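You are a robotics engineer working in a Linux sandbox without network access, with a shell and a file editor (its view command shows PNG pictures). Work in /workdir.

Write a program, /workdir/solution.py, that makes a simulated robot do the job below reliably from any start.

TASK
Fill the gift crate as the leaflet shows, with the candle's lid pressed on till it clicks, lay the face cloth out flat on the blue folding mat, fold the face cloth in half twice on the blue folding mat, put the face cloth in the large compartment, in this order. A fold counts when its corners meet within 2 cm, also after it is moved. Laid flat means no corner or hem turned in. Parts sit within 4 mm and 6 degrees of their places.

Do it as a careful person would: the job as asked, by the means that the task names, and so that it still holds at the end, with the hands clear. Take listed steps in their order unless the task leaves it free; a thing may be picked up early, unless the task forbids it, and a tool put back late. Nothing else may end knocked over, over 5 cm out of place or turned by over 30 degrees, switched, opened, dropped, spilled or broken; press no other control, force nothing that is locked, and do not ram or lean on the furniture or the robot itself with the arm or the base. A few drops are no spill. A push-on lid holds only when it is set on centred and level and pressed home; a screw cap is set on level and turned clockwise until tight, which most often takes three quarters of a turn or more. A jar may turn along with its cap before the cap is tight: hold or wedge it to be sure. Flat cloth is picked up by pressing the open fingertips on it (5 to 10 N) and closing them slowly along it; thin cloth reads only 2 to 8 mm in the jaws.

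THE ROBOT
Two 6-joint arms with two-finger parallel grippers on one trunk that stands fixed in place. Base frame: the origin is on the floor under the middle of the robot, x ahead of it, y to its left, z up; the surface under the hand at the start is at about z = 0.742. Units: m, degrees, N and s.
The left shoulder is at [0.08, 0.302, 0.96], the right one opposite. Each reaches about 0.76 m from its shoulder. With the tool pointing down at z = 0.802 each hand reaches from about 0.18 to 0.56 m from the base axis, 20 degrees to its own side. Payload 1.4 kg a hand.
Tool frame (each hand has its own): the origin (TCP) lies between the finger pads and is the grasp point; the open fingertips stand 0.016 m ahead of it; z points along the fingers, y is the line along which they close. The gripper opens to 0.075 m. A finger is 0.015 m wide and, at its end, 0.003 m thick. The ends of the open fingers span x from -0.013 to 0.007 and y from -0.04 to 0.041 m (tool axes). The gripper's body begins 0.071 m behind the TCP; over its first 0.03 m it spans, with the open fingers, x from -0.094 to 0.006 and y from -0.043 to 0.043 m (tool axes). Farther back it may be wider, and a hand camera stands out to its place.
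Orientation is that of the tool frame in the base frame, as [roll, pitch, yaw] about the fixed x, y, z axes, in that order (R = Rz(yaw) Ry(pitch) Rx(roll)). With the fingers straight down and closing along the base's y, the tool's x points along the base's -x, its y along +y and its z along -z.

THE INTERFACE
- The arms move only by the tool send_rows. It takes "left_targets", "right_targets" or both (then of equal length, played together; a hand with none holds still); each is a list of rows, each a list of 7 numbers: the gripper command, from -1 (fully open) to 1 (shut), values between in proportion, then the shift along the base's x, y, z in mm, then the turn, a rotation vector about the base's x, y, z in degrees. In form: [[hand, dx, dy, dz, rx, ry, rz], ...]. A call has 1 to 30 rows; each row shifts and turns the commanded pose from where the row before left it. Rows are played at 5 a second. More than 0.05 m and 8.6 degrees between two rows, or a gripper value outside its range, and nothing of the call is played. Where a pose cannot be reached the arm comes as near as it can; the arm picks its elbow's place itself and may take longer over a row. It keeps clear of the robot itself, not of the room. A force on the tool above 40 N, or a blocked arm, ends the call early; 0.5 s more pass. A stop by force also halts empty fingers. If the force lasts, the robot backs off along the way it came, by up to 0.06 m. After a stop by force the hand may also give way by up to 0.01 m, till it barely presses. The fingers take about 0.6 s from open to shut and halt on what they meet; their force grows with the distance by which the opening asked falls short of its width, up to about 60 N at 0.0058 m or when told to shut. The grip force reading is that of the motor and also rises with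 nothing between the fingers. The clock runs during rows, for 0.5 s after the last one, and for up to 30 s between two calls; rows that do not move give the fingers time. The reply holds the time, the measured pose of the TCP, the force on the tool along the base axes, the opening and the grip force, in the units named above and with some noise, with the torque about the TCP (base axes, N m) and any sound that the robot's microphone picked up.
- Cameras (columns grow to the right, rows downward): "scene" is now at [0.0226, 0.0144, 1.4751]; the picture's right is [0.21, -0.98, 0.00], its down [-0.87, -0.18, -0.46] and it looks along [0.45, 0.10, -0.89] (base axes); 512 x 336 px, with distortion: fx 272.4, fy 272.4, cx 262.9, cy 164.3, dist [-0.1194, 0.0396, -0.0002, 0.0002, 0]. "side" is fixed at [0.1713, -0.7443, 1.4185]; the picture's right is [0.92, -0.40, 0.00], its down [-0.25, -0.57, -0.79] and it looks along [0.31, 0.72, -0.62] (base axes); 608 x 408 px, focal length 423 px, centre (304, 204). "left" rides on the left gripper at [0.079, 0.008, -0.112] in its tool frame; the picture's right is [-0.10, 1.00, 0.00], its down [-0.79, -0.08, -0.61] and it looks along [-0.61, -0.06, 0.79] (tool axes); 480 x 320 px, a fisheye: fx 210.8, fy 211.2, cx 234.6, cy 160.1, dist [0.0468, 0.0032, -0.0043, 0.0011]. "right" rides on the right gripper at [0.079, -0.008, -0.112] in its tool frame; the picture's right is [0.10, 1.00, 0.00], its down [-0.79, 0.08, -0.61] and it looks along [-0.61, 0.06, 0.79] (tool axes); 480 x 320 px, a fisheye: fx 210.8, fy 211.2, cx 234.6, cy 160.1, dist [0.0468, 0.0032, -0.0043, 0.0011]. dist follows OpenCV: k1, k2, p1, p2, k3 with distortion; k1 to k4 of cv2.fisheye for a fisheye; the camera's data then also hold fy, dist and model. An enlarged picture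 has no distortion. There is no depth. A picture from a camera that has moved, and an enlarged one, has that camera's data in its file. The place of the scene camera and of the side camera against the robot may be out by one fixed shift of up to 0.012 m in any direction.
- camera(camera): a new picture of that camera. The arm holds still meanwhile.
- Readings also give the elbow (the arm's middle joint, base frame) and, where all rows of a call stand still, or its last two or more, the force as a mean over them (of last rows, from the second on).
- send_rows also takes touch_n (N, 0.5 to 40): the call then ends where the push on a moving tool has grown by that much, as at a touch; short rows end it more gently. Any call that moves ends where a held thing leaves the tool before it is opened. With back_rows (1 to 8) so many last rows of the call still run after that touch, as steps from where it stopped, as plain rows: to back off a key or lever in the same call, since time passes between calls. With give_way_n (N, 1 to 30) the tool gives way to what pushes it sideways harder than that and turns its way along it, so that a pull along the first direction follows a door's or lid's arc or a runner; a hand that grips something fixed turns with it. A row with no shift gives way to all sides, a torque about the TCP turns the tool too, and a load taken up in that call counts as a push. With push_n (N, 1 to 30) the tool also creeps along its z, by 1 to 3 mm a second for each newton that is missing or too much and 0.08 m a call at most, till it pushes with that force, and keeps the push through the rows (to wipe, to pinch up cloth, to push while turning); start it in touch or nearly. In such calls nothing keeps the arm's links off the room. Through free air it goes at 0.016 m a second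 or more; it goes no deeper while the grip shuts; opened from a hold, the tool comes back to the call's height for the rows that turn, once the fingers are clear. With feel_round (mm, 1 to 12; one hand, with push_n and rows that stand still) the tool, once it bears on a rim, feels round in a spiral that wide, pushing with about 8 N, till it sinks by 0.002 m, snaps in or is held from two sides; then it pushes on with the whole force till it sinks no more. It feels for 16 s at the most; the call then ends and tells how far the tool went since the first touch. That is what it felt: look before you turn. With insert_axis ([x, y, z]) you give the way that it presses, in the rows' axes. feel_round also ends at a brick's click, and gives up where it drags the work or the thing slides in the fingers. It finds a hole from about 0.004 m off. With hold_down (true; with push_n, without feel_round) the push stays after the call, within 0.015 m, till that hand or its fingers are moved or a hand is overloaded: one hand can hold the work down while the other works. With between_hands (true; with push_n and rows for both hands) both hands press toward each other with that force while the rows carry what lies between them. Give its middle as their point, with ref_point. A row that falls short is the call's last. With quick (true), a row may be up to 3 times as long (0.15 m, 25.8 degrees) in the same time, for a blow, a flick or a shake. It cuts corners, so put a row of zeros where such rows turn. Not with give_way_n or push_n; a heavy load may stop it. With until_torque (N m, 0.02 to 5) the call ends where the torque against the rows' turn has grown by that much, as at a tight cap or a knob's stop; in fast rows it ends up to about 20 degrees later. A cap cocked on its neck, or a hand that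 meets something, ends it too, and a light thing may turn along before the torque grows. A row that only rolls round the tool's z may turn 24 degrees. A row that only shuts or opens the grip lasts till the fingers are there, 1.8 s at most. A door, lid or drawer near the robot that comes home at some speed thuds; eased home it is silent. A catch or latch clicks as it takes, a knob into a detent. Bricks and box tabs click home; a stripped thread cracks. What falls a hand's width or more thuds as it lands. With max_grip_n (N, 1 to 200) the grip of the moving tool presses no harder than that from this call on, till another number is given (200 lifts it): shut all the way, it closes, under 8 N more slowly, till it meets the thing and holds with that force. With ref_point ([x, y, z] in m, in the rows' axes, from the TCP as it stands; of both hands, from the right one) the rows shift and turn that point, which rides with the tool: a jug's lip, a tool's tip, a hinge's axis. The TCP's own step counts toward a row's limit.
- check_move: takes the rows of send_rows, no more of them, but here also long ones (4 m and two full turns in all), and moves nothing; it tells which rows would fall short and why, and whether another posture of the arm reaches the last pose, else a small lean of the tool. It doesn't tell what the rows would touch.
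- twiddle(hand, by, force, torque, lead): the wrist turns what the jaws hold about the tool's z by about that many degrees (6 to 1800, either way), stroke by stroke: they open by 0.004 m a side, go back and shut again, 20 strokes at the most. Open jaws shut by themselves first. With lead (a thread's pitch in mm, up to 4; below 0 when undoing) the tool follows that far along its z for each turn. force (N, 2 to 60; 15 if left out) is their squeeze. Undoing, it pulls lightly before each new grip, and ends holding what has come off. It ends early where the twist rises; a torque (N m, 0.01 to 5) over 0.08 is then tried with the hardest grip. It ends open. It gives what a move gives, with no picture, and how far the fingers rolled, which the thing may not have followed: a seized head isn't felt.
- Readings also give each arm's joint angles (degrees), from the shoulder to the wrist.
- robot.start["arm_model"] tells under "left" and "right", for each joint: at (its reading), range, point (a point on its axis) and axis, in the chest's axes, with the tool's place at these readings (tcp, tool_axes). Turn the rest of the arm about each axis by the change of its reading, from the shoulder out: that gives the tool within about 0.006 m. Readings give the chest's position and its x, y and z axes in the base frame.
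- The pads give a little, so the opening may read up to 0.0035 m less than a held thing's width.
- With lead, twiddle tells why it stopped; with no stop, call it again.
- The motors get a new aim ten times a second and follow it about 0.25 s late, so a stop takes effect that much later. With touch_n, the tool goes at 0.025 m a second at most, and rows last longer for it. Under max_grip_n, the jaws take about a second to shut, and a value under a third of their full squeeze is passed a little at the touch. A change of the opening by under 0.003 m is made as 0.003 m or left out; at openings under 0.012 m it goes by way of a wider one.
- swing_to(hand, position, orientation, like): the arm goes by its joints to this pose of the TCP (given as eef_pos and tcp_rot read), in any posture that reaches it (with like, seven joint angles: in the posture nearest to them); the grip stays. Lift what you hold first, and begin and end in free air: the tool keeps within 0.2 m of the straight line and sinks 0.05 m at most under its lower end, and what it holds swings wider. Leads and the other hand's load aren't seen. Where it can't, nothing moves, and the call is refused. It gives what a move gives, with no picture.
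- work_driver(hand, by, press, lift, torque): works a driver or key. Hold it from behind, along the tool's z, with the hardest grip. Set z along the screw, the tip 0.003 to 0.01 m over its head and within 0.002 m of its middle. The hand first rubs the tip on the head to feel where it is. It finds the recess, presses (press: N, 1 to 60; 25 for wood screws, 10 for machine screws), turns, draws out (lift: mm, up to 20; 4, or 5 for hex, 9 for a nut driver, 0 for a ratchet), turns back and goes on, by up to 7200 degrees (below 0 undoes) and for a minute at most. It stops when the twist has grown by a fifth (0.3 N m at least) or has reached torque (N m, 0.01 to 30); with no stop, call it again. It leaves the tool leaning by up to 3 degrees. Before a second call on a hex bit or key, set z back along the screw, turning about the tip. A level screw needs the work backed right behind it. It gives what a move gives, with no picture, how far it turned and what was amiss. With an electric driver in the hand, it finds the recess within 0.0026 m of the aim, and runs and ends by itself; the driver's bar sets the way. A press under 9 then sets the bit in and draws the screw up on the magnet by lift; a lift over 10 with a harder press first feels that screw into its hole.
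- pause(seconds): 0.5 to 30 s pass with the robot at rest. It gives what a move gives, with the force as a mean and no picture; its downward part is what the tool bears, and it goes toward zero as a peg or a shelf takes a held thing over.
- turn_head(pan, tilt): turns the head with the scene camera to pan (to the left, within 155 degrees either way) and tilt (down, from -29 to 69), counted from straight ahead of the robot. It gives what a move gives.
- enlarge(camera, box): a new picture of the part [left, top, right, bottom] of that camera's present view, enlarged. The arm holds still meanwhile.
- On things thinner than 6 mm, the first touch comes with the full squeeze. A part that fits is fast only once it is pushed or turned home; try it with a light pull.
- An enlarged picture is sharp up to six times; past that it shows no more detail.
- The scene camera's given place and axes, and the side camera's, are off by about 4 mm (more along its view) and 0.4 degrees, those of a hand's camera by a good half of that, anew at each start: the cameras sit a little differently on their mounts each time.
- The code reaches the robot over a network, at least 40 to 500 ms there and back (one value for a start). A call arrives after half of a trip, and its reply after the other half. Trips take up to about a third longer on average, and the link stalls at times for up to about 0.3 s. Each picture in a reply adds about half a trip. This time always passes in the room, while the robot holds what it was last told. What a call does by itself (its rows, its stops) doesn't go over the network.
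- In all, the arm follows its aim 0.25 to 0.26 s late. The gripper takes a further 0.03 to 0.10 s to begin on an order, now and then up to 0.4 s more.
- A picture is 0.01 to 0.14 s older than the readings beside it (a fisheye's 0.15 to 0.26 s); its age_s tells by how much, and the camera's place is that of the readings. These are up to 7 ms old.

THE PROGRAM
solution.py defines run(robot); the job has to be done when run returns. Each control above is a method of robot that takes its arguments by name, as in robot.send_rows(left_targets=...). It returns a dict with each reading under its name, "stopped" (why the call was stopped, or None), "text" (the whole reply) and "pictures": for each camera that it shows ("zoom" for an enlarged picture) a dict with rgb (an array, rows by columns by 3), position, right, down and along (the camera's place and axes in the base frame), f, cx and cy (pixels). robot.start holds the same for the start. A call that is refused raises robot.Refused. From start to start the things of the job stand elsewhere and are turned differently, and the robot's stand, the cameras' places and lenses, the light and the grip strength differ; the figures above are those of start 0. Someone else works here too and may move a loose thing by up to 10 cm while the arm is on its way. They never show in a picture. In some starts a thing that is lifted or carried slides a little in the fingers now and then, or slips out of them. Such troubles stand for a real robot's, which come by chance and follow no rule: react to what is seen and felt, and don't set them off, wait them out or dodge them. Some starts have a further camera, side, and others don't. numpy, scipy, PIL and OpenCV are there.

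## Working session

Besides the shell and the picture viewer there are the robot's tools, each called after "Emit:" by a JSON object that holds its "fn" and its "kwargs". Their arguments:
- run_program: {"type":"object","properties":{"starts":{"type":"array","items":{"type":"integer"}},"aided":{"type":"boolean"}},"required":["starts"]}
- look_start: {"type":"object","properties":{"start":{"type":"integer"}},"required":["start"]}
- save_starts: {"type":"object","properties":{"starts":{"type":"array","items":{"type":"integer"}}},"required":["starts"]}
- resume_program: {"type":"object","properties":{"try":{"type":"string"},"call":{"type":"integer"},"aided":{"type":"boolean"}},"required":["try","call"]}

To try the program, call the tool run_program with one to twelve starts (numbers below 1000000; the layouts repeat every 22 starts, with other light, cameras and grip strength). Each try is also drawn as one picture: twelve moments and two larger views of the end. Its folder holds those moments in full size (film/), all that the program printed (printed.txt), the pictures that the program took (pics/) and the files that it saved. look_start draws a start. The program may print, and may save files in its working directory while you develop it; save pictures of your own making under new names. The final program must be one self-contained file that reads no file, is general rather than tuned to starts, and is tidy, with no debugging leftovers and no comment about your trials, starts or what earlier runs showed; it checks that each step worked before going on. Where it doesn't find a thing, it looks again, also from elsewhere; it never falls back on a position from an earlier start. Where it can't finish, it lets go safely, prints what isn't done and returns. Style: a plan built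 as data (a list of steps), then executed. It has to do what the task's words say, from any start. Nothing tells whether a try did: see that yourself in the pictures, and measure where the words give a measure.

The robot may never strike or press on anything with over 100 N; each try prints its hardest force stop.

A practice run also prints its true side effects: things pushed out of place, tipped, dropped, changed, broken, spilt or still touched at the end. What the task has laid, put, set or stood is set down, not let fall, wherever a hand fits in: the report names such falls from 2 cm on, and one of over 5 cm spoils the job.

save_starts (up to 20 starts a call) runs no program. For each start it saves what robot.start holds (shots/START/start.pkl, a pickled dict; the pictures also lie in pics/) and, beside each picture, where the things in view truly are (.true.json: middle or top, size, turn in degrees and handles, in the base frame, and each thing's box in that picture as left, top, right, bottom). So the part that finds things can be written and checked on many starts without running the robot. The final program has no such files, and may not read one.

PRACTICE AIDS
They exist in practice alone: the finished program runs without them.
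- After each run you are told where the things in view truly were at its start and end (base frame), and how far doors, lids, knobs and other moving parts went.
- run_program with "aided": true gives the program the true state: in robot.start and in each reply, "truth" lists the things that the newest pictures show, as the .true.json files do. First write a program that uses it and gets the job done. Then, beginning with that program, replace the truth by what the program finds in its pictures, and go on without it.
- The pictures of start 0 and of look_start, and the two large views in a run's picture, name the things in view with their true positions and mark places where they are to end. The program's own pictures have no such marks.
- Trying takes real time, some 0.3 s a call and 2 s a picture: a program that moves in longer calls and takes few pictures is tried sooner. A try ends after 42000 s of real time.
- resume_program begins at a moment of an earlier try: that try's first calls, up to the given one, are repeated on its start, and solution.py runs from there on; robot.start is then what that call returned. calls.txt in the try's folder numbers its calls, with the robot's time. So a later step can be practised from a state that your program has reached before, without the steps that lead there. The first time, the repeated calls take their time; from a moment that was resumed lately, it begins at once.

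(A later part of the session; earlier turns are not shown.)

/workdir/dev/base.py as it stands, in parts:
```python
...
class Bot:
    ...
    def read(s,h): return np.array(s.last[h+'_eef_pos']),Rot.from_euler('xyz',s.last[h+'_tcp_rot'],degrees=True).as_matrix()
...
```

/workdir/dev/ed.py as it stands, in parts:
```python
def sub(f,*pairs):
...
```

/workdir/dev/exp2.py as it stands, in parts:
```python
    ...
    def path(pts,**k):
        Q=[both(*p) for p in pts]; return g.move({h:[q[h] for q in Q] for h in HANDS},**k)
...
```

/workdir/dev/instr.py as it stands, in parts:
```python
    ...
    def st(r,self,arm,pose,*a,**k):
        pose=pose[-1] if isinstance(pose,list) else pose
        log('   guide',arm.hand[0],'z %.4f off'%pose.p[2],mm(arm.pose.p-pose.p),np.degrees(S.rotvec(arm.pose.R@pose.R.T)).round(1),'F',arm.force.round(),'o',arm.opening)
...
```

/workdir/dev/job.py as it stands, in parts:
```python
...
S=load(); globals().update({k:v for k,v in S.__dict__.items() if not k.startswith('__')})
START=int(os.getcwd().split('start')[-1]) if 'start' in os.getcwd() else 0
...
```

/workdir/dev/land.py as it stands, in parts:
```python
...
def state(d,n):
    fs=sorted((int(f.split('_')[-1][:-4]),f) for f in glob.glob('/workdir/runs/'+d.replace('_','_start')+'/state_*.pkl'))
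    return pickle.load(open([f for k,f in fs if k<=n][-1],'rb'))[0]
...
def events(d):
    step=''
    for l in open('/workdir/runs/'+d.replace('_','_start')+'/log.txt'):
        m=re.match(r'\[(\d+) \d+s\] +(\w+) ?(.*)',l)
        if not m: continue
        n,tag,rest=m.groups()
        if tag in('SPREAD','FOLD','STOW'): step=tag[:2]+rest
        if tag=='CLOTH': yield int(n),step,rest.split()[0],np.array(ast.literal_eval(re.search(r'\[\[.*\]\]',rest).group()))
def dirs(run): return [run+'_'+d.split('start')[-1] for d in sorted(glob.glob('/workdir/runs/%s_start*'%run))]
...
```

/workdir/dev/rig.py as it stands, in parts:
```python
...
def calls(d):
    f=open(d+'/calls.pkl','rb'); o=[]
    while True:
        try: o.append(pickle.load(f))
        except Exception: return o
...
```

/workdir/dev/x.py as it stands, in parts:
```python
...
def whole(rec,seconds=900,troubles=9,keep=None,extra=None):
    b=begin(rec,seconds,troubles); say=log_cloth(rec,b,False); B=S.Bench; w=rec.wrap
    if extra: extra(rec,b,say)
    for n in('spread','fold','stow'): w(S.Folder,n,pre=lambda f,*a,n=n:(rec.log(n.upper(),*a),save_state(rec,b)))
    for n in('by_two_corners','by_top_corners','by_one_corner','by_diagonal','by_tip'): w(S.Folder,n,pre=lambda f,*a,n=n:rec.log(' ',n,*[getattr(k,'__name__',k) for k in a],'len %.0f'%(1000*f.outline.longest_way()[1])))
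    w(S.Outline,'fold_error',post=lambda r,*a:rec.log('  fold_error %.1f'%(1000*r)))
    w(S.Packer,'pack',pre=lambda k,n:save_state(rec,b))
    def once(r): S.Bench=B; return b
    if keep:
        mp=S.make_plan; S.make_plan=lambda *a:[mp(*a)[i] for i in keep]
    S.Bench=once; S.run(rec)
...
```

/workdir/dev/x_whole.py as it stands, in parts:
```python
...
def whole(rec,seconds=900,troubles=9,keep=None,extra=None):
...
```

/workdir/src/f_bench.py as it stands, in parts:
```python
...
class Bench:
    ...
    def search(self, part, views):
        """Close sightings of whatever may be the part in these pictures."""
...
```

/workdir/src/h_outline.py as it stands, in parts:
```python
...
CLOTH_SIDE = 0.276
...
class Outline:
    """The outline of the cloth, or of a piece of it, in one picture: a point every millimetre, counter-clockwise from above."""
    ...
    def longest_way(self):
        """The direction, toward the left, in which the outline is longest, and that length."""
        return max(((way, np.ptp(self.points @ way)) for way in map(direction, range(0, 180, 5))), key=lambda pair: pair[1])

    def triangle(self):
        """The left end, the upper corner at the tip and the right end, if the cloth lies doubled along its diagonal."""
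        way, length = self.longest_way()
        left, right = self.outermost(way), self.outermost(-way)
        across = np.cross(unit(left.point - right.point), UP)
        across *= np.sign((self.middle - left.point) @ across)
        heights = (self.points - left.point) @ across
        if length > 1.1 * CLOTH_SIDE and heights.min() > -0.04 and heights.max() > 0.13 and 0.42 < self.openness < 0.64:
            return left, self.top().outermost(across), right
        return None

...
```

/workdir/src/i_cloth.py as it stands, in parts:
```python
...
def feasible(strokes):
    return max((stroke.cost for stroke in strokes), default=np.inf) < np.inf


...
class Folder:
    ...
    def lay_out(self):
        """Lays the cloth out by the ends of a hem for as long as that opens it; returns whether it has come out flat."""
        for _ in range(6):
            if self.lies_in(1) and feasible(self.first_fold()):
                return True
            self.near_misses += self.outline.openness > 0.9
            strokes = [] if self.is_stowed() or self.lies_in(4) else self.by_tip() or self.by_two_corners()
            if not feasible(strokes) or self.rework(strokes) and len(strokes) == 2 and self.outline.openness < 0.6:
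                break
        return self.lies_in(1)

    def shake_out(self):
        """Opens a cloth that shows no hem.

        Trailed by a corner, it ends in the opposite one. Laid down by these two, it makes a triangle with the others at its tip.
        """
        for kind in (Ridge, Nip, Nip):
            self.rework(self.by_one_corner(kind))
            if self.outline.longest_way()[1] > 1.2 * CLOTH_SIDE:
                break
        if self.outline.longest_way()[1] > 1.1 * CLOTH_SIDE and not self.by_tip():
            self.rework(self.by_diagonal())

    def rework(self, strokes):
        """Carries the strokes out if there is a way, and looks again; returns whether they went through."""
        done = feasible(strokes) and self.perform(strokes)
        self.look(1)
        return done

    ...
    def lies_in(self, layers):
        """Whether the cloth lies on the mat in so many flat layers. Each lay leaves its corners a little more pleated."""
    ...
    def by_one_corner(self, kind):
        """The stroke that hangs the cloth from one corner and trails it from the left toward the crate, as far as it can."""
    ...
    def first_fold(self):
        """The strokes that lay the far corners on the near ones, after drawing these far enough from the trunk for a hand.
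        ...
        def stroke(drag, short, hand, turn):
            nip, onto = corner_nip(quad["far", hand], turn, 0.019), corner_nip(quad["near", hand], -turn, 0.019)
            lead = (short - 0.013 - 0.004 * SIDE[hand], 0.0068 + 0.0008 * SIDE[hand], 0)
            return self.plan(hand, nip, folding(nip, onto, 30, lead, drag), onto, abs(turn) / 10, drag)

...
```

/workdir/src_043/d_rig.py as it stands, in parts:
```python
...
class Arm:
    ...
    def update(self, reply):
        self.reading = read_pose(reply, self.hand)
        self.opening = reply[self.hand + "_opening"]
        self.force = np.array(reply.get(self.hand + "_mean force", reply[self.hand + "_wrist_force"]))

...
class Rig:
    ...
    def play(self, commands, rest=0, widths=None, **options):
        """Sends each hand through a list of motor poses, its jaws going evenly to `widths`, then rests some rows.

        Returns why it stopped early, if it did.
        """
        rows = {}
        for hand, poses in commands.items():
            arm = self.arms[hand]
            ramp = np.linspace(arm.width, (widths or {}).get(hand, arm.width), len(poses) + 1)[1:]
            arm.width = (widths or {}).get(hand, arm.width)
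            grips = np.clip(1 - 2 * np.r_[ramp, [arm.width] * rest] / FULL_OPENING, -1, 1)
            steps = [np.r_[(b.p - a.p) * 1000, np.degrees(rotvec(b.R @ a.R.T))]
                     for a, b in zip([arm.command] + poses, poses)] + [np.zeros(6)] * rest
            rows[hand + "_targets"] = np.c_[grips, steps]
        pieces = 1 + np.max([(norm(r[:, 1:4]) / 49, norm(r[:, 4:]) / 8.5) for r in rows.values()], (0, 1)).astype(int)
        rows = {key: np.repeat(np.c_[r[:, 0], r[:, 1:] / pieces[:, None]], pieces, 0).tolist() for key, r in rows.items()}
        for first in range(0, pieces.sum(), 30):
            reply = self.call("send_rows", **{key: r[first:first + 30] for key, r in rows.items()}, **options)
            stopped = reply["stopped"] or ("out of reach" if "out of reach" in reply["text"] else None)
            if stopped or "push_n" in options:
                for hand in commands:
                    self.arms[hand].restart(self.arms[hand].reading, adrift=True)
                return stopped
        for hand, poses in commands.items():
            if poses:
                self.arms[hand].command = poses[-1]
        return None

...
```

```bash
cd /workdir && cat > dev/ridge.py <<'EOF'
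"""all Ridge pinches: force when borne down, opening when shut"""
from land import *
import gc
for run in sys.argv[1:]:
  for d in dirs(run):
    D='/workdir/runs/'+d.replace('_','_start'); L=open(D+'/log.txt').read().split('\n'); todo=[]
    for i,l in enumerate(L):
        if 'PERFORM' in l:
            prev=[x for x in L[max(0,i-4):i] if 'by_' in x]
            if prev and ('Ridge' in prev[-1] or 'by_top_corners' in prev[-1] or 'by_tip' in prev[-1]):
                area=[x for x in L[:i] if 'area' in x][-1]; todo.append((int(l[1:].split()[0]),prev[-1].split()[2],re.search(r'area (\S+)',area).group(1),l))
    if not todo: continue
    C=calls(D)
    for n,kind,area,l in todo:
        hands=[{'l':'left','r':'right'}[p.split()[0]] for p in l.split('PERFORM')[1].split('|')]
        for m in range(n+1,min(n+14,len(C))):
            name,k,r=C[m][:3]
            if name=='send_rows' and all(k.get(h+'_targets') and k[h+'_targets'][-1][0]>.99 for h in hands):
                j=max(j for j in range(n,m) if C[j][0]=='camera')
                print(d,n,kind,area,' | '.join('%s o %.1f F %.0f tilt %s'%(h[0],1000*r[h+'_opening'],C[m-1][2][h+'_wrist_force'][2]-C[j-len(hands)][2][h+'_wrist_force'][2],p.split()[4]) for h,p in zip(hands,l.split('PERFORM')[1].split('|'))), r.get('stopped') or '')
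                break
    del C; gc.collect()
EOF
cd dev && timeout 500 python3 ridge.py 034 035 043 044 2>&1 | sort -k3,3 -k4,4n | cut -c1-150
```

```text
034_435 196 by_one_corner 0.26 l o 19.2 F 12 tilt 75/0/40 stopped in row 3 (left hand): the held thing left the tool; the commanded pose is now the me
034_435 214 by_one_corner 0.26 l o 16.4 F 10 tilt 78/0/40 stopped in row 3 (left hand): the held thing left the tool; the commanded pose is now the me
034_435 232 by_one_corner 0.26 l o 8.0 F 10 tilt 59/0/32 
034_435 253 by_one_corner 0.26 l o 18.9 F 10 tilt 72/0/32 stopped in row 3 (left hand): the held thing left the tool; the commanded pose is now the me
034_428 138 by_one_corner 0.27 l o 5.9 F 12 tilt 129/0/10 
034_430 283 by_one_corner 0.27 r o 6.8 F 6 tilt 116/0/17 
034_430 301 by_one_corner 0.27 r o 6.4 F 12 tilt 117/0/17 
034_433 210 by_one_corner 0.27 l o 6.4 F 12 tilt 60/0/32 
034_433 261 by_one_corner 0.27 l o 3.7 F 8 tilt 174/0/47 
034_435 141 by_one_corner 0.27 l o 7.7 F 9 tilt 76/0/32 
034_435 159 by_one_corner 0.27 l o 8.0 F 11 tilt 76/0/40 
034_435 180 by_one_corner 0.27 l o 8.4 F 12 tilt 79/0/40 
034_439 254 by_one_corner 0.27 r o 5.7 F 11 tilt 120/0/17 
043_535 414 by_one_corner 0.27 r o 5.5 F 12 tilt 126/0/17 
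034_423 117 by_one_corner 0.28 r o 8.1 F 9 tilt 130/0/10 
034_423 133 by_one_corner 0.28 r o 8.6 F 6 tilt 129/0/10 
034_423 149 by_one_corner 0.28 r o 8.3 F 6 tilt 130/0/10 
034_423 165 by_one_corner 0.28 r o 7.3 F 10 tilt 126/0/10 
034_423 185 by_one_corner 0.28 r o 8.1 F 6 tilt 126/0/10 
034_423 201 by_one_corner 0.28 r o 6.5 F 6 tilt 124/0/10 
034_423 218 by_one_corner 0.28 r o 7.8 F 8 tilt 122/0/10 
034_423 234 by_one_corner 0.28 r o 8.6 F 6 tilt 122/0/10 
034_423 254 by_one_corner 0.28 r o 8.1 F 6 tilt 120/0/10 
034_426 92 by_one_corner 0.28 l o 3.9 F 13 tilt -179/0/32 
034_433 227 by_one_corner 0.28 l o 18.6 F 12 tilt 66/0/40 stopped in row 3 (left hand): the held thing left the tool; the commanded pose is now the me
034_433 245 by_one_corner 0.28 l o 8.0 F 12 tilt 65/0/40 
034_435 107 by_one_corner 0.28 l o 8.8 F 12 tilt 76/0/32 
034_435 124 by_one_corner 0.28 l o 8.4 F 13 tilt 78/0/32 
035_444 363 by_one_corner 0.28 l o 6.0 F 7 tilt 147/0/2 
035_451 349 by_one_corner 0.28 l o 8.1 F 7 tilt 160/0/2 
043_534 469 by_one_corner 0.28 l o 4.3 F 8 tilt 90/0/17 
034_431 278 by_one_corner 0.29 r o 5.9 F 9 tilt 120/0/17 
034_431 294 by_one_corner 0.29 r o 5.9 F 8 tilt 122/0/17 
034_431 310 by_one_corner 0.29 r o 6.7 F 10 tilt 121/0/25 
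034_431 326 by_one_corner 0.29 r o 6.4 F 13 tilt 118/0/25 
034_434 197 by_one_corner 0.29 r o 7.1 F 10 tilt 112/0/17 
034_434 214 by_one_corner 0.29 r o 2.9 F 8 tilt 111/0/17 
044_556 90 by_one_corner 0.29 l o 3.6 F 11 tilt 179/0/40 
035_451 409 by_one_corner 0.31 l o 4.5 F 6 tilt 161/0/2 
034_419 152 by_one_corner 0.32 l o 7.9 F 6 tilt -176/0/32 
034_418 124 by_one_corner 0.33 l o 8.2 F 8 tilt 84/0/25 
034_433 292 by_one_corner 0.35 l o 0.0 F 7 tilt 109/0/10 
034_425 171 by_one_corner 0.36 l o 8.1 F 12 tilt 175/0/17 
034_418 162 by_one_corner 0.38 l o 2.7 F 10 tilt 92/0/17 
034_426 140 by_one_corner 0.38 l o 7.6 F 12 tilt 139/0/2 
034_430 163 by_one_corner 0.38 l o 0.0 F 8 tilt 171/0/17 
034_430 109 by_one_corner 0.40 l o 7.9 F 7 tilt 63/0/32 
034_434 107 by_one_corner 0.40 l o 3.4 F 10 tilt -165/0/40 
034_431 110 by_one_corner 0.41 l o 5.9 F 4 tilt 61/0/47 
035_445 364 by_one_corner 0.41 l o 16.2 F 11 tilt 137/0/10 stopped in row 3 (left hand): the held thing left the tool; the commanded pose is now the m
034_439 107 by_one_corner 0.42 l o 4.6 F 6 tilt -177/0/17 
034_433 104 by_one_corner 0.43 l o 3.0 F 10 tilt 70/0/25 
034_419 207 by_one_corner 0.44 l o 7.9 F 7 tilt 144/0/2 
034_425 106 by_one_corner 0.44 l o 3.3 F 6 tilt 64/0/32 
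034_426 192 by_one_corner 0.44 l o 8.0 F 10 tilt 58/0/25 
034_439 152 by_one_corner 0.45 l o 8.4 F 7 tilt 139/0/2 
034_419 231 by_one_corner 0.46 l o 7.9 F 10 tilt 141/0/2 
035_444 417 by_one_corner 0.47 l o 4.6 F 6 tilt 53/0/17 
035_444 492 by_one_corner 0.50 l o 0.0 F 6 tilt 158/0/2 
034_428 259 by_one_corner 0.51 l o 5.8 F 7 tilt 141/0/2 
043_534 619 by_one_corner 0.59 l o 0.0 F 9 tilt 155/0/2 
043_534 538 by_one_corner 0.60 l o 6.9 F 10 tilt 160/0/2 
043_534 512 by_one_corner 0.62 l o 7.1 F 7 tilt 163/0/2 
043_534 559 by_one_corner 0.62 l o 7.0 F 8 tilt 158/0/2 
034_428 162 by_tip 0.42 l o 7.6 F 9 tilt 178/0/10 | r o 6.3 F 10 tilt -124/-5/-5 
034_418 190 by_tip 0.44 l o 5.1 F 7 tilt 168/0/10 | r o 2.7 F 12 tilt -114/-5/2 
034_419 267 by_tip 0.44 l o 8.6 F 11 tilt 0/0/40 | r o 7.6 F 6 tilt -97/-5/17 
034_419 279 by_tip 0.44 l o 2.5 F 7 tilt 80/-5/25 | r o 8.3 F 9 tilt -17/0/25 
034_426 215 by_tip 0.44 l o 5.5 F 9 tilt -152/0/17 | r o 4.2 F 10 tilt -50/-6/17 
034_419 254 by_tip 0.46 l o 7.6 F 13 tilt 5/0/32 | r o 9.0 F 7 tilt -92/-5/17 
034_426 122 by_tip 0.46 l o 4.3 F 11 tilt 3/0/10 | r o 5.7 F 9 tilt -87/-5/10 
034_428 311 by_tip 0.46 l o 7.2 F 9 tilt 9/0/32 | r o 3.4 F 9 tilt -96/-5/17 
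034_439 135 by_tip 0.46 l o 2.5 F 8 tilt 13/0/17 | r o 3.4 F 7 tilt -85/-5/17 
034_439 280 by_tip 0.49 l o 5.9 F 8 tilt 43/-6/25 | r o 3.2 F 11 tilt 173/0/25 
043_534 605 by_tip 0.49 l o 4.3 F 6 tilt -133/0/25 | r o 4.3 F 12 tilt -54/-6/32 
034_439 176 by_tip 0.50 l o 3.2 F 7 tilt -7/0/47 | r o 6.1 F 11 tilt -87/-5/17 
035_444 464 by_tip 0.50 l o 0.0 F 8 tilt -170/0/17 | r o 1.9 F 7 tilt -43/-6/32 
035_451 453 by_tip 0.53 l o 3.3 F 4 tilt 164/0/40 | r o 6.6 F 6 tilt -52/-6/2 
043_535 469 by_tip 0.53 l o 5.7 F 9 tilt -176/0/17 | r o 6.7 F 7 tilt -129/-5/-12 
034_434 127 by_tip 0.54 l o 1.5 F 6 tilt 169/0/10 | r o 2.7 F 11 tilt -129/-5/-5 
034_434 259 by_tip 0.55 l o 2.5 F 9 tilt 6/0/40 | r o 3.8 F 11 tilt -98/-5/17 
043_535 534 by_top_corners 0.50 l o 5.7 F 10 tilt 179/0/17 | r o 6.3 F 6 tilt 169/0/17 
035_441 309 by_top_corners 0.51 l o 14.3 F 9 tilt 173/0/17 | r o 16.7 F 10 tilt -86/0/17 stopped in row 3 (right hand): the held thing left the tool; 
043_535 521 by_top_corners 0.51 l o 3.7 F 11 tilt -179/0/17 | r o 6.7 F 7 tilt -161/0/10 
034_428 228 by_top_corners 0.52 l o 8.6 F 8 tilt -176/0/17 | r o 7.7 F 8 tilt -174/0/10 
035_441 296 by_top_corners 0.52 l o 6.5 F 10 tilt -171/0/17 | r o 2.7 F 11 tilt -141/0/2 
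043_534 369 by_top_corners 0.52 l o 11.3 F 6 tilt -176/0/10 | r o 13.7 F 8 tilt 176/0/17 stopped in row 4 (right hand): the held thing left the tool; 
043_534 357 by_top_corners 0.53 l o 4.2 F 6 tilt 173/0/10 | r o 7.1 F 9 tilt -169/0/17 
```

```bash
cd /workdir && python3 - <<'EOF'
import sys; sys.path.insert(0,'dev')
from ed import sub
sub('src/h_outline.py','heights.min() > -0.04 and heights.max() > 0.13 and 0.42 < self.openness < 0.64','heights.min() > -0.07 and heights.max() > 0.12 and 0.42 < self.openness < 0.66')
sub('src/i_cloth.py','''            self.rework(self.by_one_corner(kind))
            if self.outline.longest_way()[1] > 1.2 * CLOTH_SIDE:
''','''            if self.rework(self.by_one_corner(kind)) and self.outline.longest_way()[1] > 1.2 * CLOTH_SIDE:
''','''        for _ in range(6):
            if self.lies_in(1) and feasible(self.first_fold()):
''','''        mishaps = 0
        for _ in range(6):
            if self.lies_in(1) and feasible(self.first_fold()):
''','''            if not feasible(strokes) or self.rework(strokes) and len(strokes) == 2 and self.outline.openness < 0.6:
                break
''','''            if not feasible(strokes) or mishaps == 3:
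                break
            if not self.rework(strokes):
                mishaps += 1
            elif len(strokes) == 2 and self.outline.openness < 0.6:
                break
''','short - 0.013 - 0.004 * SIDE[hand]','short - 0.011 - 0.006 * SIDE[hand]')
EOF
sed -n '/def lay_out/,/def rework/p' src/i_cloth.py
cat > dev/x.py <<'EOF'
from x_whole import *
def extra(rec,b,say):
    force={('f1','f2','st','f2','st')[START%5]:True}; fe=S.Outline.fold_error; F=S.Folder; fo,st=F.fold,F.stow; now=['']
    def err(o,L):
        e=fe(o,L)
        if L==(2 if now[0]=='f1' else 4) and force.get(now[0]): force[now[0]]=False; rec.log('  FORCED'); return .05
        return e
    S.Outline.fold_error=err
    F.fold=lambda f,L:(now.__setitem__(0,'f%d'%L),fo(f,L)); F.stow=lambda f:(now.__setitem__(0,'st'),st(f))
@trial
def run(rec):
    whole(rec,2300,60,None,extra)
EOF
cat dev/job.py | head -60
```

```text
    def lay_out(self):
        """Lays the cloth out by the ends of a hem for as long as that opens it; returns whether it has come out flat."""
        mishaps = 0
        for _ in range(6):
            if self.lies_in(1) and feasible(self.first_fold()):
                return True
            self.near_misses += self.outline.openness > 0.9
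            strokes = [] if self.is_stowed() or self.lies_in(4) else self.by_tip() or self.by_two_corners()
            if not feasible(strokes) or mishaps == 3:
                break
            if not self.rework(strokes):
                mishaps += 1
            elif len(strokes) == 2 and self.outline.openness < 0.6:
                break
        return self.lies_in(1)

    def shake_out(self):
        """Opens a cloth that shows no hem.

        Trailed by a corner, it ends in the opposite one. Laid down by these two, it makes a triangle with the others at its tip.
        """
        for kind in (Ridge, Nip, Nip):
            if self.rework(self.by_one_corner(kind)) and self.outline.longest_way()[1] > 1.2 * CLOTH_SIDE:
                break
        if self.outline.longest_way()[1] > 1.1 * CLOTH_SIDE and not self.by_tip():
            self.rework(self.by_diagonal())

    def rework(self, strokes):
from instr import *
S=load(); globals().update({k:v for k,v in S.__dict__.items() if not k.startswith('__')})
START=int(os.getcwd().split('start')[-1]) if 'start' in os.getcwd() else 0
class Quit(BaseException): pass
def save_state(rec,b,extra=None):
    r=b.rig.robot; b.rig.robot=None
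    pickle.dump((b,extra,rec.truth,rec.n),open('state_%d.pkl'%rec.n,'wb')); b.rig.robot=r; rec.log('CHECKPOINT',rec.n)
def begin(rec,seconds=1e9,troubles=99):
    ctx={}; w=instrument(S,rec,ctx); t0=rec.clock; n=[0]
    def pr(*a):
        rec.log('PRINT',*a); n[0]+=1
        if n[0]>troubles: raise Quit
    S.print=pr
    def guard(*a,**k):
        if rec.clock-t0>seconds: raise Quit
    w(S.Rig,'call',pre=guard)
    if rec.start['clock']>1:
        b,extra=restore(rec); del b.robot; b.rig.robot=rec
    else: b=S.Bench(rec)
    ctx['bench']=b; rec.wrap=w; return b
def trial(fn):
    def f(rec):
        try: fn(rec)
        except Quit: rec.log('QUIT')
    return guarded(f)
ORDER=('divider','insert','lip balm','lotion','shower gel','candle','bath salts','lid')
```

Emit:
{"fn": "run_program", "kwargs": {"starts": [572,574,576,577,578,580,583,585,587,589,591,592], "aided": true}}

```text
start 572: the program ran to its end; ended at 927 s after 498 calls; force stops 0; side effects: none; picture: runs/045_start572/film.png
truly, at the start (base frame, m): crate divider middle [0.47, -0.42, 0.771], turned -6.0 degrees; cork insert middle [0.565, -0.241, 0.753], turned -93.0 degrees; shower gel bottle middle [0.505, 0.464, 0.781], turned 76.0 degrees; lotion bottle middle [0.594, 0.139, 0.781], turned 96.0 degrees; lip balm stick middle [0.532, 0.416, 0.774], turned -127.0 degrees; bath salts jar middle [0.447, 0.369, 0.771], turned -123.0 degrees; travel candle middle [0.525, 0.34, 0.762], turned -117.0 degrees; candle lid middle [0.573, 0.076, 0.746], turned -23.0 degrees; face cloth middle [0.268, 0.43, 0.761], its own corners [[0.309, 0.496, 0.746], [0.219, 0.451, 0.743], [0.213, 0.299, 0.743], [0.375, 0.462, 0.745]], 34% lying open; blue folding mat top [0.38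, 0.065, 0.742], turned -90.0 degrees; large compartment top [0.345, -0.23, 0.745], turned -90.0 degrees; gift crate middle [0.38, -0.23, 0.763], turned -90.0 degrees
truly, at the end (base frame, m): crate divider middle [0.445, -0.232, 0.772], turned 90.0 degrees; cork insert middle [0.485, -0.231, 0.759], turned -90.0 degrees; shower gel bottle middle [0.486, -0.156, 0.799], turned -23.0 degrees; lotion bottle middle [0.486, -0.191, 0.799], turned 36.0 degrees; lip balm stick middle [0.486, -0.223, 0.792], turned 123.0 degrees; bath salts jar middle [0.486, -0.255, 0.789], turned -172.0 degrees; travel candle middle [0.486, -0.3, 0.78], turned -157.0 degrees; candle lid middle [0.486, -0.3, 0.801], turned -13.0 degrees; face cloth middle [0.341, -0.235, 0.758], its own corners [[0.3, -0.154, 0.75], [0.294, -0.154, 0.757], [0.291, -0.163, 0.766], [0.292, -0.164, 0.749]], 26% lying open; blue folding mat top [0.38, 0.065, 0.742], turned -90.0 degrees; large compartment top [0.345, -0.231, 0.745], turned -90.0 degrees; divider holder middle [0.47, -0.42, 0.748], turned -6.0 degrees; gift crate middle [0.38, -0.231, 0.763], turned -90.0 degrees

start 574: the program ran to its end; ended at 1195 s after 583 calls; force stops 0; side effects: none; picture: runs/045_start574/film.png
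truly, at the start (base frame, m): crate divider middle [0.449, -0.425, 0.771], turned 16.0 degrees; cork insert middle [0.763, -0.239, 0.753], turned -32.0 degrees; shower gel bottle middle [0.683, 0.18, 0.781], turned -94.0 degrees; lotion bottle middle [0.539, 0.352, 0.781], turned -173.0 degrees; lip balm stick middle [0.556, 0.415, 0.774], turned 67.0 degrees; bath salts jar middle [0.701, 0.359, 0.771], turned -90.0 degrees; travel candle middle [0.635, 0.474, 0.762], turned -21.0 degrees; candle lid middle [0.501, 0.478, 0.746], turned -23.0 degrees; face cloth middle [0.382, 0.375, 0.761], its own corners [[0.411, 0.445, 0.748], [0.327, 0.389, 0.743], [0.354, 0.234, 0.745], [0.475, 0.428, 0.744]], 33% lying open; blue folding mat top [0.48, 0.065, 0.742], turned -90.0 degrees; large compartment top [0.445, -0.23, 0.745], turned -90.0 degrees; gift crate middle [0.48, -0.23, 0.763], turned -90.0 degrees
truly, at the end (base frame, m): crate divider middle [0.546, -0.231, 0.772], turned 90.0 degrees; cork insert middle [0.586, -0.23, 0.759], turned -90.0 degrees; shower gel bottle middle [0.587, -0.156, 0.799], turned -137.0 degrees; lotion bottle middle [0.586, -0.192, 0.799], turned 136.0 degrees; lip balm stick middle [0.586, -0.222, 0.792], turned -3.0 degrees; bath salts jar middle [0.586, -0.256, 0.789], turned -137.0 degrees; travel candle middle [0.586, -0.299, 0.78], turned -131.0 degrees; candle lid middle [0.586, -0.299, 0.801], turned -83.0 degrees; face cloth middle [0.435, -0.243, 0.759], its own corners [[0.387, -0.156, 0.76], [0.388, -0.167, 0.77], [0.394, -0.177, 0.749], [0.386, -0.162, 0.755]], 27% lying open; blue folding mat top [0.48, 0.065, 0.742], turned -90.0 degrees; large compartment top [0.446, -0.23, 0.745], turned -90.0 degrees; divider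 holder middle [0.449, -0.425, 0.748], turned 16.0 degrees; gift crate middle [0.481, -0.23, 0.763], turned -90.0 degrees

start 576: the program ran to its end; ended at 870 s after 446 calls; force stops 0; side effects: none; picture: runs/045_start576/film.png
truly, at the start (base frame, m): crate divider middle [0.415, -0.34, 0.771], turned 13.0 degrees; cork insert middle [0.642, -0.291, 0.753], turned 92.0 degrees; shower gel bottle middle [0.642, 0.187, 0.781], turned -109.0 degrees; lotion bottle middle [0.687, 0.447, 0.781], turned 56.0 degrees; lip balm stick middle [0.506, 0.582, 0.774], turned 130.0 degrees; bath salts jar middle [0.635, 0.273, 0.771], turned 27.0 degrees; travel candle middle [0.491, 0.372, 0.762], turned 54.0 degrees; candle lid middle [0.652, 0.387, 0.746], turned 9.0 degrees; face cloth middle [0.321, 0.353, 0.763], its own corners [[0.355, 0.423, 0.743], [0.277, 0.366, 0.743], [0.286, 0.217, 0.745], [0.427, 0.383, 0.745]], 32% lying open; blue folding mat top [0.43, 0.115, 0.742], turned -90.0 degrees; large compartment top [0.395, -0.18, 0.745], turned -90.0 degrees; gift crate middle [0.43, -0.18, 0.763], turned -90.0 degrees; divider holder middle [0.415, -0.34, 0.748], turned 13.0 degrees
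truly, at the end (base frame, m): crate divider middle [0.496, -0.182, 0.772], turned 90.0 degrees; cork insert middle [0.536, -0.181, 0.759], turned -90.0 degrees; shower gel bottle middle [0.536, -0.106, 0.799], turned -178.0 degrees; lotion bottle middle [0.536, -0.142, 0.799], turned -26.0 degrees; lip balm stick middle [0.536, -0.172, 0.792], turned 20.0 degrees; bath salts jar middle [0.537, -0.205, 0.789], turned -13.0 degrees; travel candle middle [0.537, -0.249, 0.78], turned -16.0 degrees; candle lid middle [0.537, -0.249, 0.801], turned -33.0 degrees; face cloth middle [0.393, -0.194, 0.761], its own corners [[0.361, -0.105, 0.761], [0.349, -0.117, 0.764], [0.366, -0.119, 0.749], [0.359, -0.112, 0.749]], 26% lying open; blue folding mat top [0.43, 0.115, 0.742], turned -90.0 degrees; large compartment top [0.396, -0.181, 0.745], turned -90.0 degrees; divider holder middle [0.415, -0.34, 0.748], turned 13.0 degrees; gift crate middle [0.431, -0.181, 0.763], turned -90.0 degrees

start 577: the program ran to its end; ended at 1054 s after 600 calls; force stops 0; side effects: none; picture: runs/045_start577/film.png
truly, at the start (base frame, m): crate divider middle [0.431, -0.557, 0.771], turned 18.0 degrees; cork insert middle [0.651, -0.485, 0.753], turned 31.0 degrees; shower gel bottle middle [0.52, 0.181, 0.781], turned -59.0 degrees; lotion bottle middle [0.526, 0.246, 0.781], turned 22.0 degrees; lip balm stick middle [0.532, 0.124, 0.774], turned 76.0 degrees; bath salts jar middle [0.586, 0.14, 0.771], turned -144.0 degrees; travel candle middle [0.46, 0.131, 0.762], turned -120.0 degrees; candle lid middle [0.451, 0.233, 0.746], turned -2.0 degrees; face cloth middle [0.263, 0.195, 0.761], its own corners [[0.291, 0.268, 0.747], [0.21, 0.211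, 0.743], [0.222, 0.062, 0.745], [0.36, 0.241, 0.745]], 33% lying open; blue folding mat top [0.38, -0.085, 0.742], turned -90.0 degrees; large compartment top [0.345, -0.38, 0.745], turned -90.0 degrees; gift crate middle [0.38, -0.38, 0.763], turned -90.0 degrees; leaflet middle [0.732, -0.106, 0.873], turned -89.0 degrees; yellow ribbon spool middle [0.286, 0.845, 0.77], turned -90.0 degrees
truly, at the end (base frame, m): crate divider middle [0.445, -0.379, 0.772], turned -90.0 degrees; cork insert middle [0.482, -0.379, 0.759], turned -89.0 degrees; shower gel bottle middle [0.482, -0.304, 0.799], turned -137.0 degrees; lotion bottle middle [0.482, -0.34, 0.799], turned -48.0 degrees; lip balm stick middle [0.483, -0.37, 0.792], turned 28.0 degrees; bath salts jar middle [0.483, -0.403, 0.789], turned -179.0 degrees; travel candle middle [0.484, -0.447, 0.78], turned 170.0 degrees; candle lid middle [0.484, -0.447, 0.801], turned -142.0 degrees; face cloth middle [0.343, -0.376, 0.758], its own corners [[0.283, -0.301, 0.752], [0.29, -0.3, 0.76], [0.292, -0.311, 0.771], [0.284, -0.31, 0.749]], 27% lying open; blue folding mat top [0.38, -0.085, 0.742], turned -90.0 degrees; large compartment top [0.345, -0.38, 0.745], turned -90.0 degrees; gift crate middle [0.38, -0.38, 0.763], turned -90.0 degrees; divider holder middle [0.432, -0.557, 0.748], turned 19.0 degrees; purple ribbon spool middle [0.338, 0.845, 0.77], turned -90.0 degrees; spool holder middle [0.39, 0.845, 0.747], turned 0.0 degrees

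start 578: the program ran to its end; ended at 1860 s after 1625 calls; force stops 0; side effects: none; picture: runs/045_start578/film.png
truly, at the start (base frame, m): crate divider middle [0.491, -0.414, 0.771], turned -17.0 degrees; cork insert middle [0.766, -0.209, 0.753], turned -171.0 degrees; shower gel bottle middle [0.643, 0.303, 0.781], turned -177.0 degrees; lotion bottle middle [0.716, 0.438, 0.781], turned -16.0 degrees; lip balm stick middle [0.533, 0.373, 0.774], turned -174.0 degrees; bath salts jar middle [0.697, 0.184, 0.771], turned -45.0 degrees; travel candle middle [0.556, 0.29, 0.762], turned -104.0 degrees; candle lid middle [0.702, 0.284, 0.746], turned -54.0 degrees; face cloth middle [0.365, 0.35, 0.763], its own corners [[0.411, 0.401, 0.743], [0.32, 0.369, 0.743], [0.309, 0.222, 0.743], [0.469, 0.378, 0.744]], 31% lying open; blue folding mat top [0.48, 0.065, 0.742], turned -90.0 degrees; large compartment top [0.445, -0.23, 0.745], turned -90.0 degrees; gift crate middle [0.48, -0.23, 0.763], turned -90.0 degrees
truly, at the end (base frame, m): crate divider middle [0.544, -0.231, 0.772], turned 89.0 degrees; cork insert middle [0.579, -0.231, 0.759], turned -92.0 degrees; shower gel bottle middle [0.582, -0.157, 0.799], turned 112.0 degrees; lotion bottle middle [0.58, -0.192, 0.799], turned -108.0 degrees; lip balm stick middle [0.58, -0.223, 0.792], turned 104.0 degrees; bath salts jar middle [0.578, -0.256, 0.789], turned -117.0 degrees; travel candle middle [0.576, -0.3, 0.785], turned 162.0 degrees; candle lid middle [0.593, -0.301, 0.797], turned -91.0 degrees; face cloth middle [0.365, 0.35, 0.763], its own corners [[0.411, 0.401, 0.743], [0.32, 0.369, 0.743], [0.309, 0.222, 0.743], [0.469, 0.378, 0.744]], 31% lying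 open; blue folding mat top [0.48, 0.065, 0.742], turned -90.0 degrees; large compartment top [0.444, -0.231, 0.745], turned -91.0 degrees; divider holder middle [0.491, -0.414, 0.748], turned -17.0 degrees; gift crate middle [0.479, -0.231, 0.763], turned -91.0 degrees

start 580: the program ran to its end; ended at 761 s after 433 calls; force stops 0; side effects: none; picture: runs/045_start580/film.png
truly, at the start (base frame, m): crate divider middle [0.357, -0.397, 0.771], turned -17.0 degrees; cork insert middle [0.623, -0.045, 0.754], turned -89.0 degrees; shower gel bottle middle [0.52, 0.392, 0.781], turned -69.0 degrees; lotion bottle middle [0.432, 0.498, 0.781], turned -128.0 degrees; lip balm stick middle [0.631, 0.284, 0.774], turned -153.0 degrees; bath salts jar middle [0.499, 0.302, 0.771], turned 121.0 degrees; travel candle middle [0.334, 0.51, 0.762], turned 164.0 degrees; candle lid middle [0.569, 0.304, 0.746], turned -107.0 degrees; face cloth middle [0.335, 0.345, 0.761], its own corners [[0.353, 0.419, 0.745], [0.28, 0.351, 0.743], [0.327, 0.204, 0.745], [0.426, 0.41, 0.744]], 34% lying open; blue folding mat top [0.43, 0.065, 0.742], turned -90.0 degrees; large compartment top [0.395, -0.23, 0.745], turned -90.0 degrees; gift crate middle [0.43, -0.23, 0.763], turned -90.0 degrees; divider holder middle [0.357, -0.397, 0.748], turned -17.0 degrees
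truly, at the end (base frame, m): crate divider middle [0.496, -0.235, 0.772], turned 89.0 degrees; cork insert middle [0.536, -0.235, 0.759], turned -91.0 degrees; shower gel bottle middle [0.537, -0.161, 0.799], turned -160.0 degrees; lotion bottle middle [0.537, -0.197, 0.799], turned 134.0 degrees; lip balm stick middle [0.537, -0.227, 0.792], turned 136.0 degrees; bath salts jar middle [0.536, -0.259, 0.789], turned 90.0 degrees; travel candle middle [0.536, -0.303, 0.78], turned 43.0 degrees; candle lid middle [0.536, -0.303, 0.801], turned -139.0 degrees; face cloth middle [0.385, -0.24, 0.759], its own corners [[0.347, -0.159, 0.749], [0.352, -0.158, 0.765], [0.358, -0.155, 0.757], [0.355, -0.155, 0.75]], 26% lying open; blue folding mat top [0.43, 0.065, 0.742], turned -90.0 degrees; large compartment top [0.396, -0.233, 0.745], turned -91.0 degrees; divider holder middle [0.357, -0.397, 0.748], turned -17.0 degrees; gift crate middle [0.431, -0.233, 0.763], turned -91.0 degrees

start 583: the program ran to its end; ended at 762 s after 451 calls; force stops 1, the hardest at 40 N; side effects: none; picture: runs/045_start583/film.png
truly, at the start (base frame, m): crate divider middle [0.389, -0.351, 0.771], turned -16.0 degrees; cork insert middle [0.607, -0.3, 0.753], turned -108.0 degrees; shower gel bottle middle [0.416, 0.379, 0.781], turned -177.0 degrees; lotion bottle middle [0.516, 0.439, 0.781], turned -166.0 degrees; lip balm stick middle [0.634, 0.148, 0.774], turned 74.0 degrees; bath salts jar middle [0.549, 0.366, 0.771], turned 94.0 degrees; travel candle middle [0.607, 0.088, 0.762], turned -170.0 degrees; candle lid middle [0.392, 0.579, 0.746], turned -100.0 degrees; face cloth middle [0.287, 0.366, 0.76], its own corners [[0.31,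 0.438, 0.744], [0.231, 0.379, 0.743], [0.264, 0.222, 0.745], [0.383, 0.428, 0.744]], 35% lying open; blue folding mat top [0.38, 0.115, 0.742], turned -90.0 degrees; large compartment top [0.345, -0.18, 0.745], turned -90.0 degrees; divider holder middle [0.389, -0.351, 0.748], turned -16.0 degrees; gift crate middle [0.38, -0.18, 0.763], turned -90.0 degrees
truly, at the end (base frame, m): crate divider middle [0.446, -0.179, 0.772], turned 89.0 degrees; cork insert middle [0.485, -0.18, 0.759], turned -91.0 degrees; shower gel bottle middle [0.488, -0.105, 0.799], turned 92.0 degrees; lotion bottle middle [0.487, -0.141, 0.799], turned -3.0 degrees; lip balm stick middle [0.486, -0.171, 0.792], turned 13.0 degrees; bath salts jar middle [0.485, -0.204, 0.789], turned 41.0 degrees; travel candle middle [0.485, -0.249, 0.78], turned 158.0 degrees; candle lid middle [0.485, -0.249, 0.801], turned -170.0 degrees; face cloth middle [0.33, -0.188, 0.76], its own corners [[0.309, -0.098, 0.752], [0.32, -0.094, 0.764], [0.315, -0.105, 0.773], [0.309, -0.105, 0.749]], 26% lying open; blue folding mat top [0.38, 0.115, 0.742], turned -90.0 degrees; large compartment top [0.345, -0.177, 0.745], turned -91.0 degrees; divider holder middle [0.388, -0.352, 0.748], turned -16.0 degrees; gift crate middle [0.38, -0.177, 0.763], turned -91.0 degrees

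start 585: the program ran to its end; ended at 2305 s after 1446 calls; force stops 1, the hardest at 40 N; side effects: none; picture: runs/045_start585/film.png
truly, at the start (base frame, m): crate divider middle [0.524, -0.565, 0.771], turned -5.0 degrees; cork insert middle [0.786, -0.465, 0.753], turned -167.0 degrees; shower gel bottle middle [0.522, 0.387, 0.781], turned -131.0 degrees; lotion bottle middle [0.713, 0.278, 0.781], turned 52.0 degrees; lip balm stick middle [0.703, 0.21, 0.774], turned 68.0 degrees; bath salts jar middle [0.656, 0.131, 0.771], turned -142.0 degrees; travel candle middle [0.592, 0.277, 0.762], turned -68.0 degrees; candle lid middle [0.719, -0.077, 0.746], turned -7.0 degrees; face cloth middle [0.48, 0.156, 0.761], its own corners [[0.507, 0.229, 0.747], [0.427, 0.169, 0.743], [0.452, 0.016, 0.745], [0.577, 0.206, 0.747]], 34% lying open; blue folding mat top [0.53, -0.085, 0.742], turned -90.0 degrees; large compartment top [0.495, -0.38, 0.745], turned -90.0 degrees; gift crate middle [0.53, -0.38, 0.763], turned -90.0 degrees
truly, at the end (base frame, m): crate divider middle [0.534, -0.376, 0.772], turned 85.0 degrees; cork insert middle [0.57, -0.377, 0.759], turned -96.0 degrees; shower gel bottle middle [0.579, -0.303, 0.799], turned 122.0 degrees; lotion bottle middle [0.575, -0.339, 0.799], turned -26.0 degrees; lip balm stick middle [0.572, -0.368, 0.792], turned -18.0 degrees; bath salts jar middle [0.568, -0.401, 0.789], turned 23.0 degrees; travel candle middle [0.561, -0.446, 0.785], turned -123.0 degrees; candle lid middle [0.579, -0.449, 0.795], turned 58.0 degrees; face cloth middle [0.48, 0.156, 0.761], its own corners [[0.507, 0.229, 0.747], [0.427, 0.169, 0.743], [0.453, 0.017, 0.745], [0.577, 0.206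, 0.747]], 34% lying open; blue folding mat top [0.53, -0.085, 0.742], turned -90.0 degrees; large compartment top [0.434, -0.367, 0.745], turned -95.0 degrees; gift crate middle [0.469, -0.37, 0.763], turned -95.0 degrees; divider holder middle [0.524, -0.568, 0.748], turned -4.0 degrees; yellow ribbon spool middle [0.436, 0.845, 0.77], turned -90.0 degrees

start 587: the program ran to its end; ended at 262 s after 250 calls; force stops 0; side effects: none; picture: runs/045_start587/film.png
truly, at the start (base frame, m): crate divider middle [0.37, -0.395, 0.771], turned 25.0 degrees; cork insert middle [0.616, -0.265, 0.753], turned -85.0 degrees; shower gel bottle middle [0.654, 0.181, 0.781], turned 132.0 degrees; lotion bottle middle [0.712, 0.244, 0.781], turned 22.0 degrees; lip balm stick middle [0.694, 0.373, 0.774], turned -142.0 degrees; bath salts jar middle [0.471, 0.449, 0.771], turned -6.0 degrees; travel candle middle [0.496, 0.292, 0.762], turned 90.0 degrees; candle lid middle [0.591, 0.34, 0.746], turned -40.0 degrees; face cloth middle [0.313, 0.328, 0.762], its own corners [[0.33, 0.402, 0.743], [0.26, 0.329, 0.743], [0.316, 0.188, 0.745], [0.394, 0.396, 0.746]], 33% lying open; blue folding mat top [0.43, 0.065, 0.742], turned -90.0 degrees; large compartment top [0.395, -0.23, 0.745], turned -90.0 degrees; gift crate middle [0.43, -0.23, 0.763], turned -90.0 degrees; divider holder middle [0.37, -0.395, 0.748], turned 25.0 degrees
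truly, at the end (base frame, m): crate divider middle [0.495, -0.232, 0.772], turned 90.0 degrees; cork insert middle [0.532, -0.233, 0.759], turned -90.0 degrees; shower gel bottle middle [0.654, 0.181, 0.781], turned 132.0 degrees; lotion bottle middle [0.712, 0.244, 0.781], turned 22.0 degrees; lip balm stick middle [0.763, 0.375, 0.749], turned -90.0 degrees; bath salts jar middle [0.471, 0.449, 0.771], turned -6.0 degrees; travel candle middle [0.496, 0.292, 0.762], turned 90.0 degrees; candle lid middle [0.591, 0.34, 0.746], turned -40.0 degrees; face cloth middle [0.313, 0.328, 0.762], its own corners [[0.33, 0.402, 0.743], [0.26, 0.329, 0.743], [0.316, 0.188, 0.745], [0.394, 0.396, 0.746]], 33% lying open; blue folding mat top [0.43, 0.065, 0.742], turned -90.0 degrees; large compartment top [0.395, -0.231, 0.745], turned -90.0 degrees; divider holder middle [0.372, -0.398, 0.748], turned 25.0 degrees; gift crate middle [0.43, -0.231, 0.763], turned -90.0 degrees

start 589: the program ran to its end; ended at 1674 s after 925 calls; force stops 0; side effects: none; picture: runs/045_start589/film.png
truly, at the start (base frame, m): crate divider middle [0.352, -0.366, 0.771], turned -34.0 degrees; cork insert middle [0.623, -0.171, 0.753], turned -92.0 degrees; shower gel bottle middle [0.673, 0.47, 0.781], turned 6.0 degrees; lotion bottle middle [0.625, 0.446, 0.781], turned 174.0 degrees; lip balm stick middle [0.634, 0.047, 0.774], turned -66.0 degrees; bath salts jar middle [0.495, 0.51, 0.771], turned -9.0 degrees; travel candle middle [0.492, 0.364, 0.762], turned -140.0 degrees; candle lid middle [0.612, 0.351, 0.746], turned 76.0 degrees; face cloth middle [0.325, 0.433, 0.762], its own corners [[0.366, 0.499, 0.748], [0.275, 0.455, 0.743], [0.275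, 0.3, 0.743], [0.417, 0.466, 0.746]], 33% lying open; blue folding mat top [0.43, 0.115, 0.742], turned -90.0 degrees; large compartment top [0.395, -0.18, 0.745], turned -90.0 degrees; divider holder middle [0.352, -0.366, 0.748], turned -34.0 degrees; gift crate middle [0.43, -0.18, 0.763], turned -90.0 degrees
truly, at the end (base frame, m): crate divider middle [0.496, -0.182, 0.772], turned 90.0 degrees; cork insert middle [0.536, -0.181, 0.759], turned -90.0 degrees; shower gel bottle middle [0.537, -0.108, 0.799], turned -93.0 degrees; lotion bottle middle [0.537, -0.143, 0.799], turned 94.0 degrees; lip balm stick middle [0.536, -0.173, 0.792], turned -127.0 degrees; bath salts jar middle [0.536, -0.206, 0.789], turned -79.0 degrees; travel candle middle [0.536, -0.249, 0.78], turned 138.0 degrees; candle lid middle [0.536, -0.249, 0.801], turned 35.0 degrees; face cloth middle [0.384, -0.189, 0.758], its own corners [[0.337, -0.111, 0.763], [0.327, -0.114, 0.754], [0.326, -0.116, 0.749], [0.33, -0.125, 0.776]], 26% lying open; blue folding mat top [0.43, 0.115, 0.742], turned -90.0 degrees; large compartment top [0.396, -0.181, 0.745], turned -90.0 degrees; divider holder middle [0.353, -0.365, 0.748], turned -35.0 degrees; gift crate middle [0.431, -0.181, 0.763], turned -90.0 degrees

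start 591: the program ran to its end; ended at 1076 s after 572 calls; force stops 0; side effects: none; picture: runs/045_start591/film.png
truly, at the start (base frame, m): crate divider middle [0.456, -0.486, 0.771], turned -16.0 degrees; cork insert middle [0.679, -0.195, 0.753], turned 92.0 degrees; shower gel bottle middle [0.435, 0.373, 0.781], turned 166.0 degrees; lotion bottle middle [0.525, 0.217, 0.781], turned -53.0 degrees; lip balm stick middle [0.693, 0.071, 0.774], turned 62.0 degrees; bath salts jar middle [0.588, 0.201, 0.771], turned 71.0 degrees; travel candle middle [0.684, 0.227, 0.762], turned 90.0 degrees; candle lid middle [0.783, 0.232, 0.746], turned 122.0 degrees; face cloth middle [0.372, 0.24, 0.761], its own corners [[0.408, 0.311, 0.743], [0.322, 0.257, 0.743], [0.328, 0.104, 0.745], [0.475, 0.279, 0.745]], 34% lying open; blue folding mat top [0.48, -0.035, 0.742], turned -90.0 degrees; large compartment top [0.445, -0.33, 0.745], turned -90.0 degrees; gift crate middle [0.48, -0.33, 0.763], turned -90.0 degrees
truly, at the end (base frame, m): crate divider middle [0.546, -0.327, 0.772], turned -90.0 degrees; cork insert middle [0.586, -0.328, 0.759], turned -90.0 degrees; shower gel bottle middle [0.586, -0.254, 0.799], turned 75.0 degrees; lotion bottle middle [0.587, -0.289, 0.799], turned -122.0 degrees; lip balm stick middle [0.587, -0.319, 0.792], turned 2.0 degrees; bath salts jar middle [0.587, -0.352, 0.789], turned 2.0 degrees; travel candle middle [0.587, -0.396, 0.78], turned 0.0 degrees; candle lid middle [0.587, -0.396, 0.801], turned 95.0 degrees; face cloth middle [0.443, -0.329, 0.758], its own corners [[0.389, -0.261, 0.766], [0.398, -0.26, 0.749], [0.392, -0.251, 0.75], [0.395, -0.25, 0.757]], 27% lying open; blue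 folding mat top [0.48, -0.035, 0.742], turned -90.0 degrees; large compartment top [0.446, -0.328, 0.745], turned -90.0 degrees; divider holder middle [0.456, -0.486, 0.748], turned -15.0 degrees; gift crate middle [0.481, -0.328, 0.763], turned -90.0 degrees

start 592: the program ran to its end; ended at 1577 s after 923 calls; force stops 0; side effects: none; picture: runs/045_start592/film.png
truly, at the start (base frame, m): crate divider middle [0.392, -0.374, 0.771], turned -21.0 degrees; cork insert middle [0.617, -0.142, 0.753], turned -93.0 degrees; shower gel bottle middle [0.521, 0.357, 0.781], turned -173.0 degrees; lotion bottle middle [0.573, 0.482, 0.781], turned 116.0 degrees; lip balm stick middle [0.754, 0.431, 0.774], turned 150.0 degrees; bath salts jar middle [0.48, 0.448, 0.771], turned 104.0 degrees; travel candle middle [0.619, 0.313, 0.762], turned 176.0 degrees; candle lid middle [0.606, 0.416, 0.746], turned -136.0 degrees; face cloth middle [0.343, 0.455, 0.762], its own corners [[0.386, 0.506, 0.743], [0.294, 0.478, 0.743], [0.286, 0.324, 0.743], [0.449, 0.489, 0.744]], 33% lying open; blue folding mat top [0.43, 0.115, 0.742], turned -90.0 degrees; large compartment top [0.395, -0.18, 0.745], turned -90.0 degrees; gift crate middle [0.43, -0.18, 0.763], turned -90.0 degrees; divider holder middle [0.392, -0.374, 0.748], turned -21.0 degrees
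truly, at the end (base frame, m): crate divider middle [0.496, -0.187, 0.772], turned 89.0 degrees; cork insert middle [0.536, -0.188, 0.759], turned -91.0 degrees; shower gel bottle middle [0.538, -0.113, 0.799], turned 96.0 degrees; lotion bottle middle [0.537, -0.149, 0.799], turned 26.0 degrees; lip balm stick middle [0.536, -0.179, 0.792], turned 60.0 degrees; bath salts jar middle [0.536, -0.212, 0.789], turned 43.0 degrees; travel candle middle [0.535, -0.257, 0.78], turned 84.0 degrees; candle lid middle [0.535, -0.257, 0.801], turned -178.0 degrees; face cloth middle [0.384, -0.189, 0.758], its own corners [[0.349, -0.106, 0.749], [0.353, -0.11, 0.773], [0.356, -0.103, 0.759], [0.358, -0.102, 0.749]], 26% lying open; blue folding mat top [0.43, 0.115, 0.742], turned -90.0 degrees; large compartment top [0.396, -0.184, 0.745], turned -91.0 degrees; divider holder middle [0.391, -0.376, 0.748], turned -21.0 degrees; gift crate middle [0.431, -0.185, 0.763], turned -91.0 degrees
```

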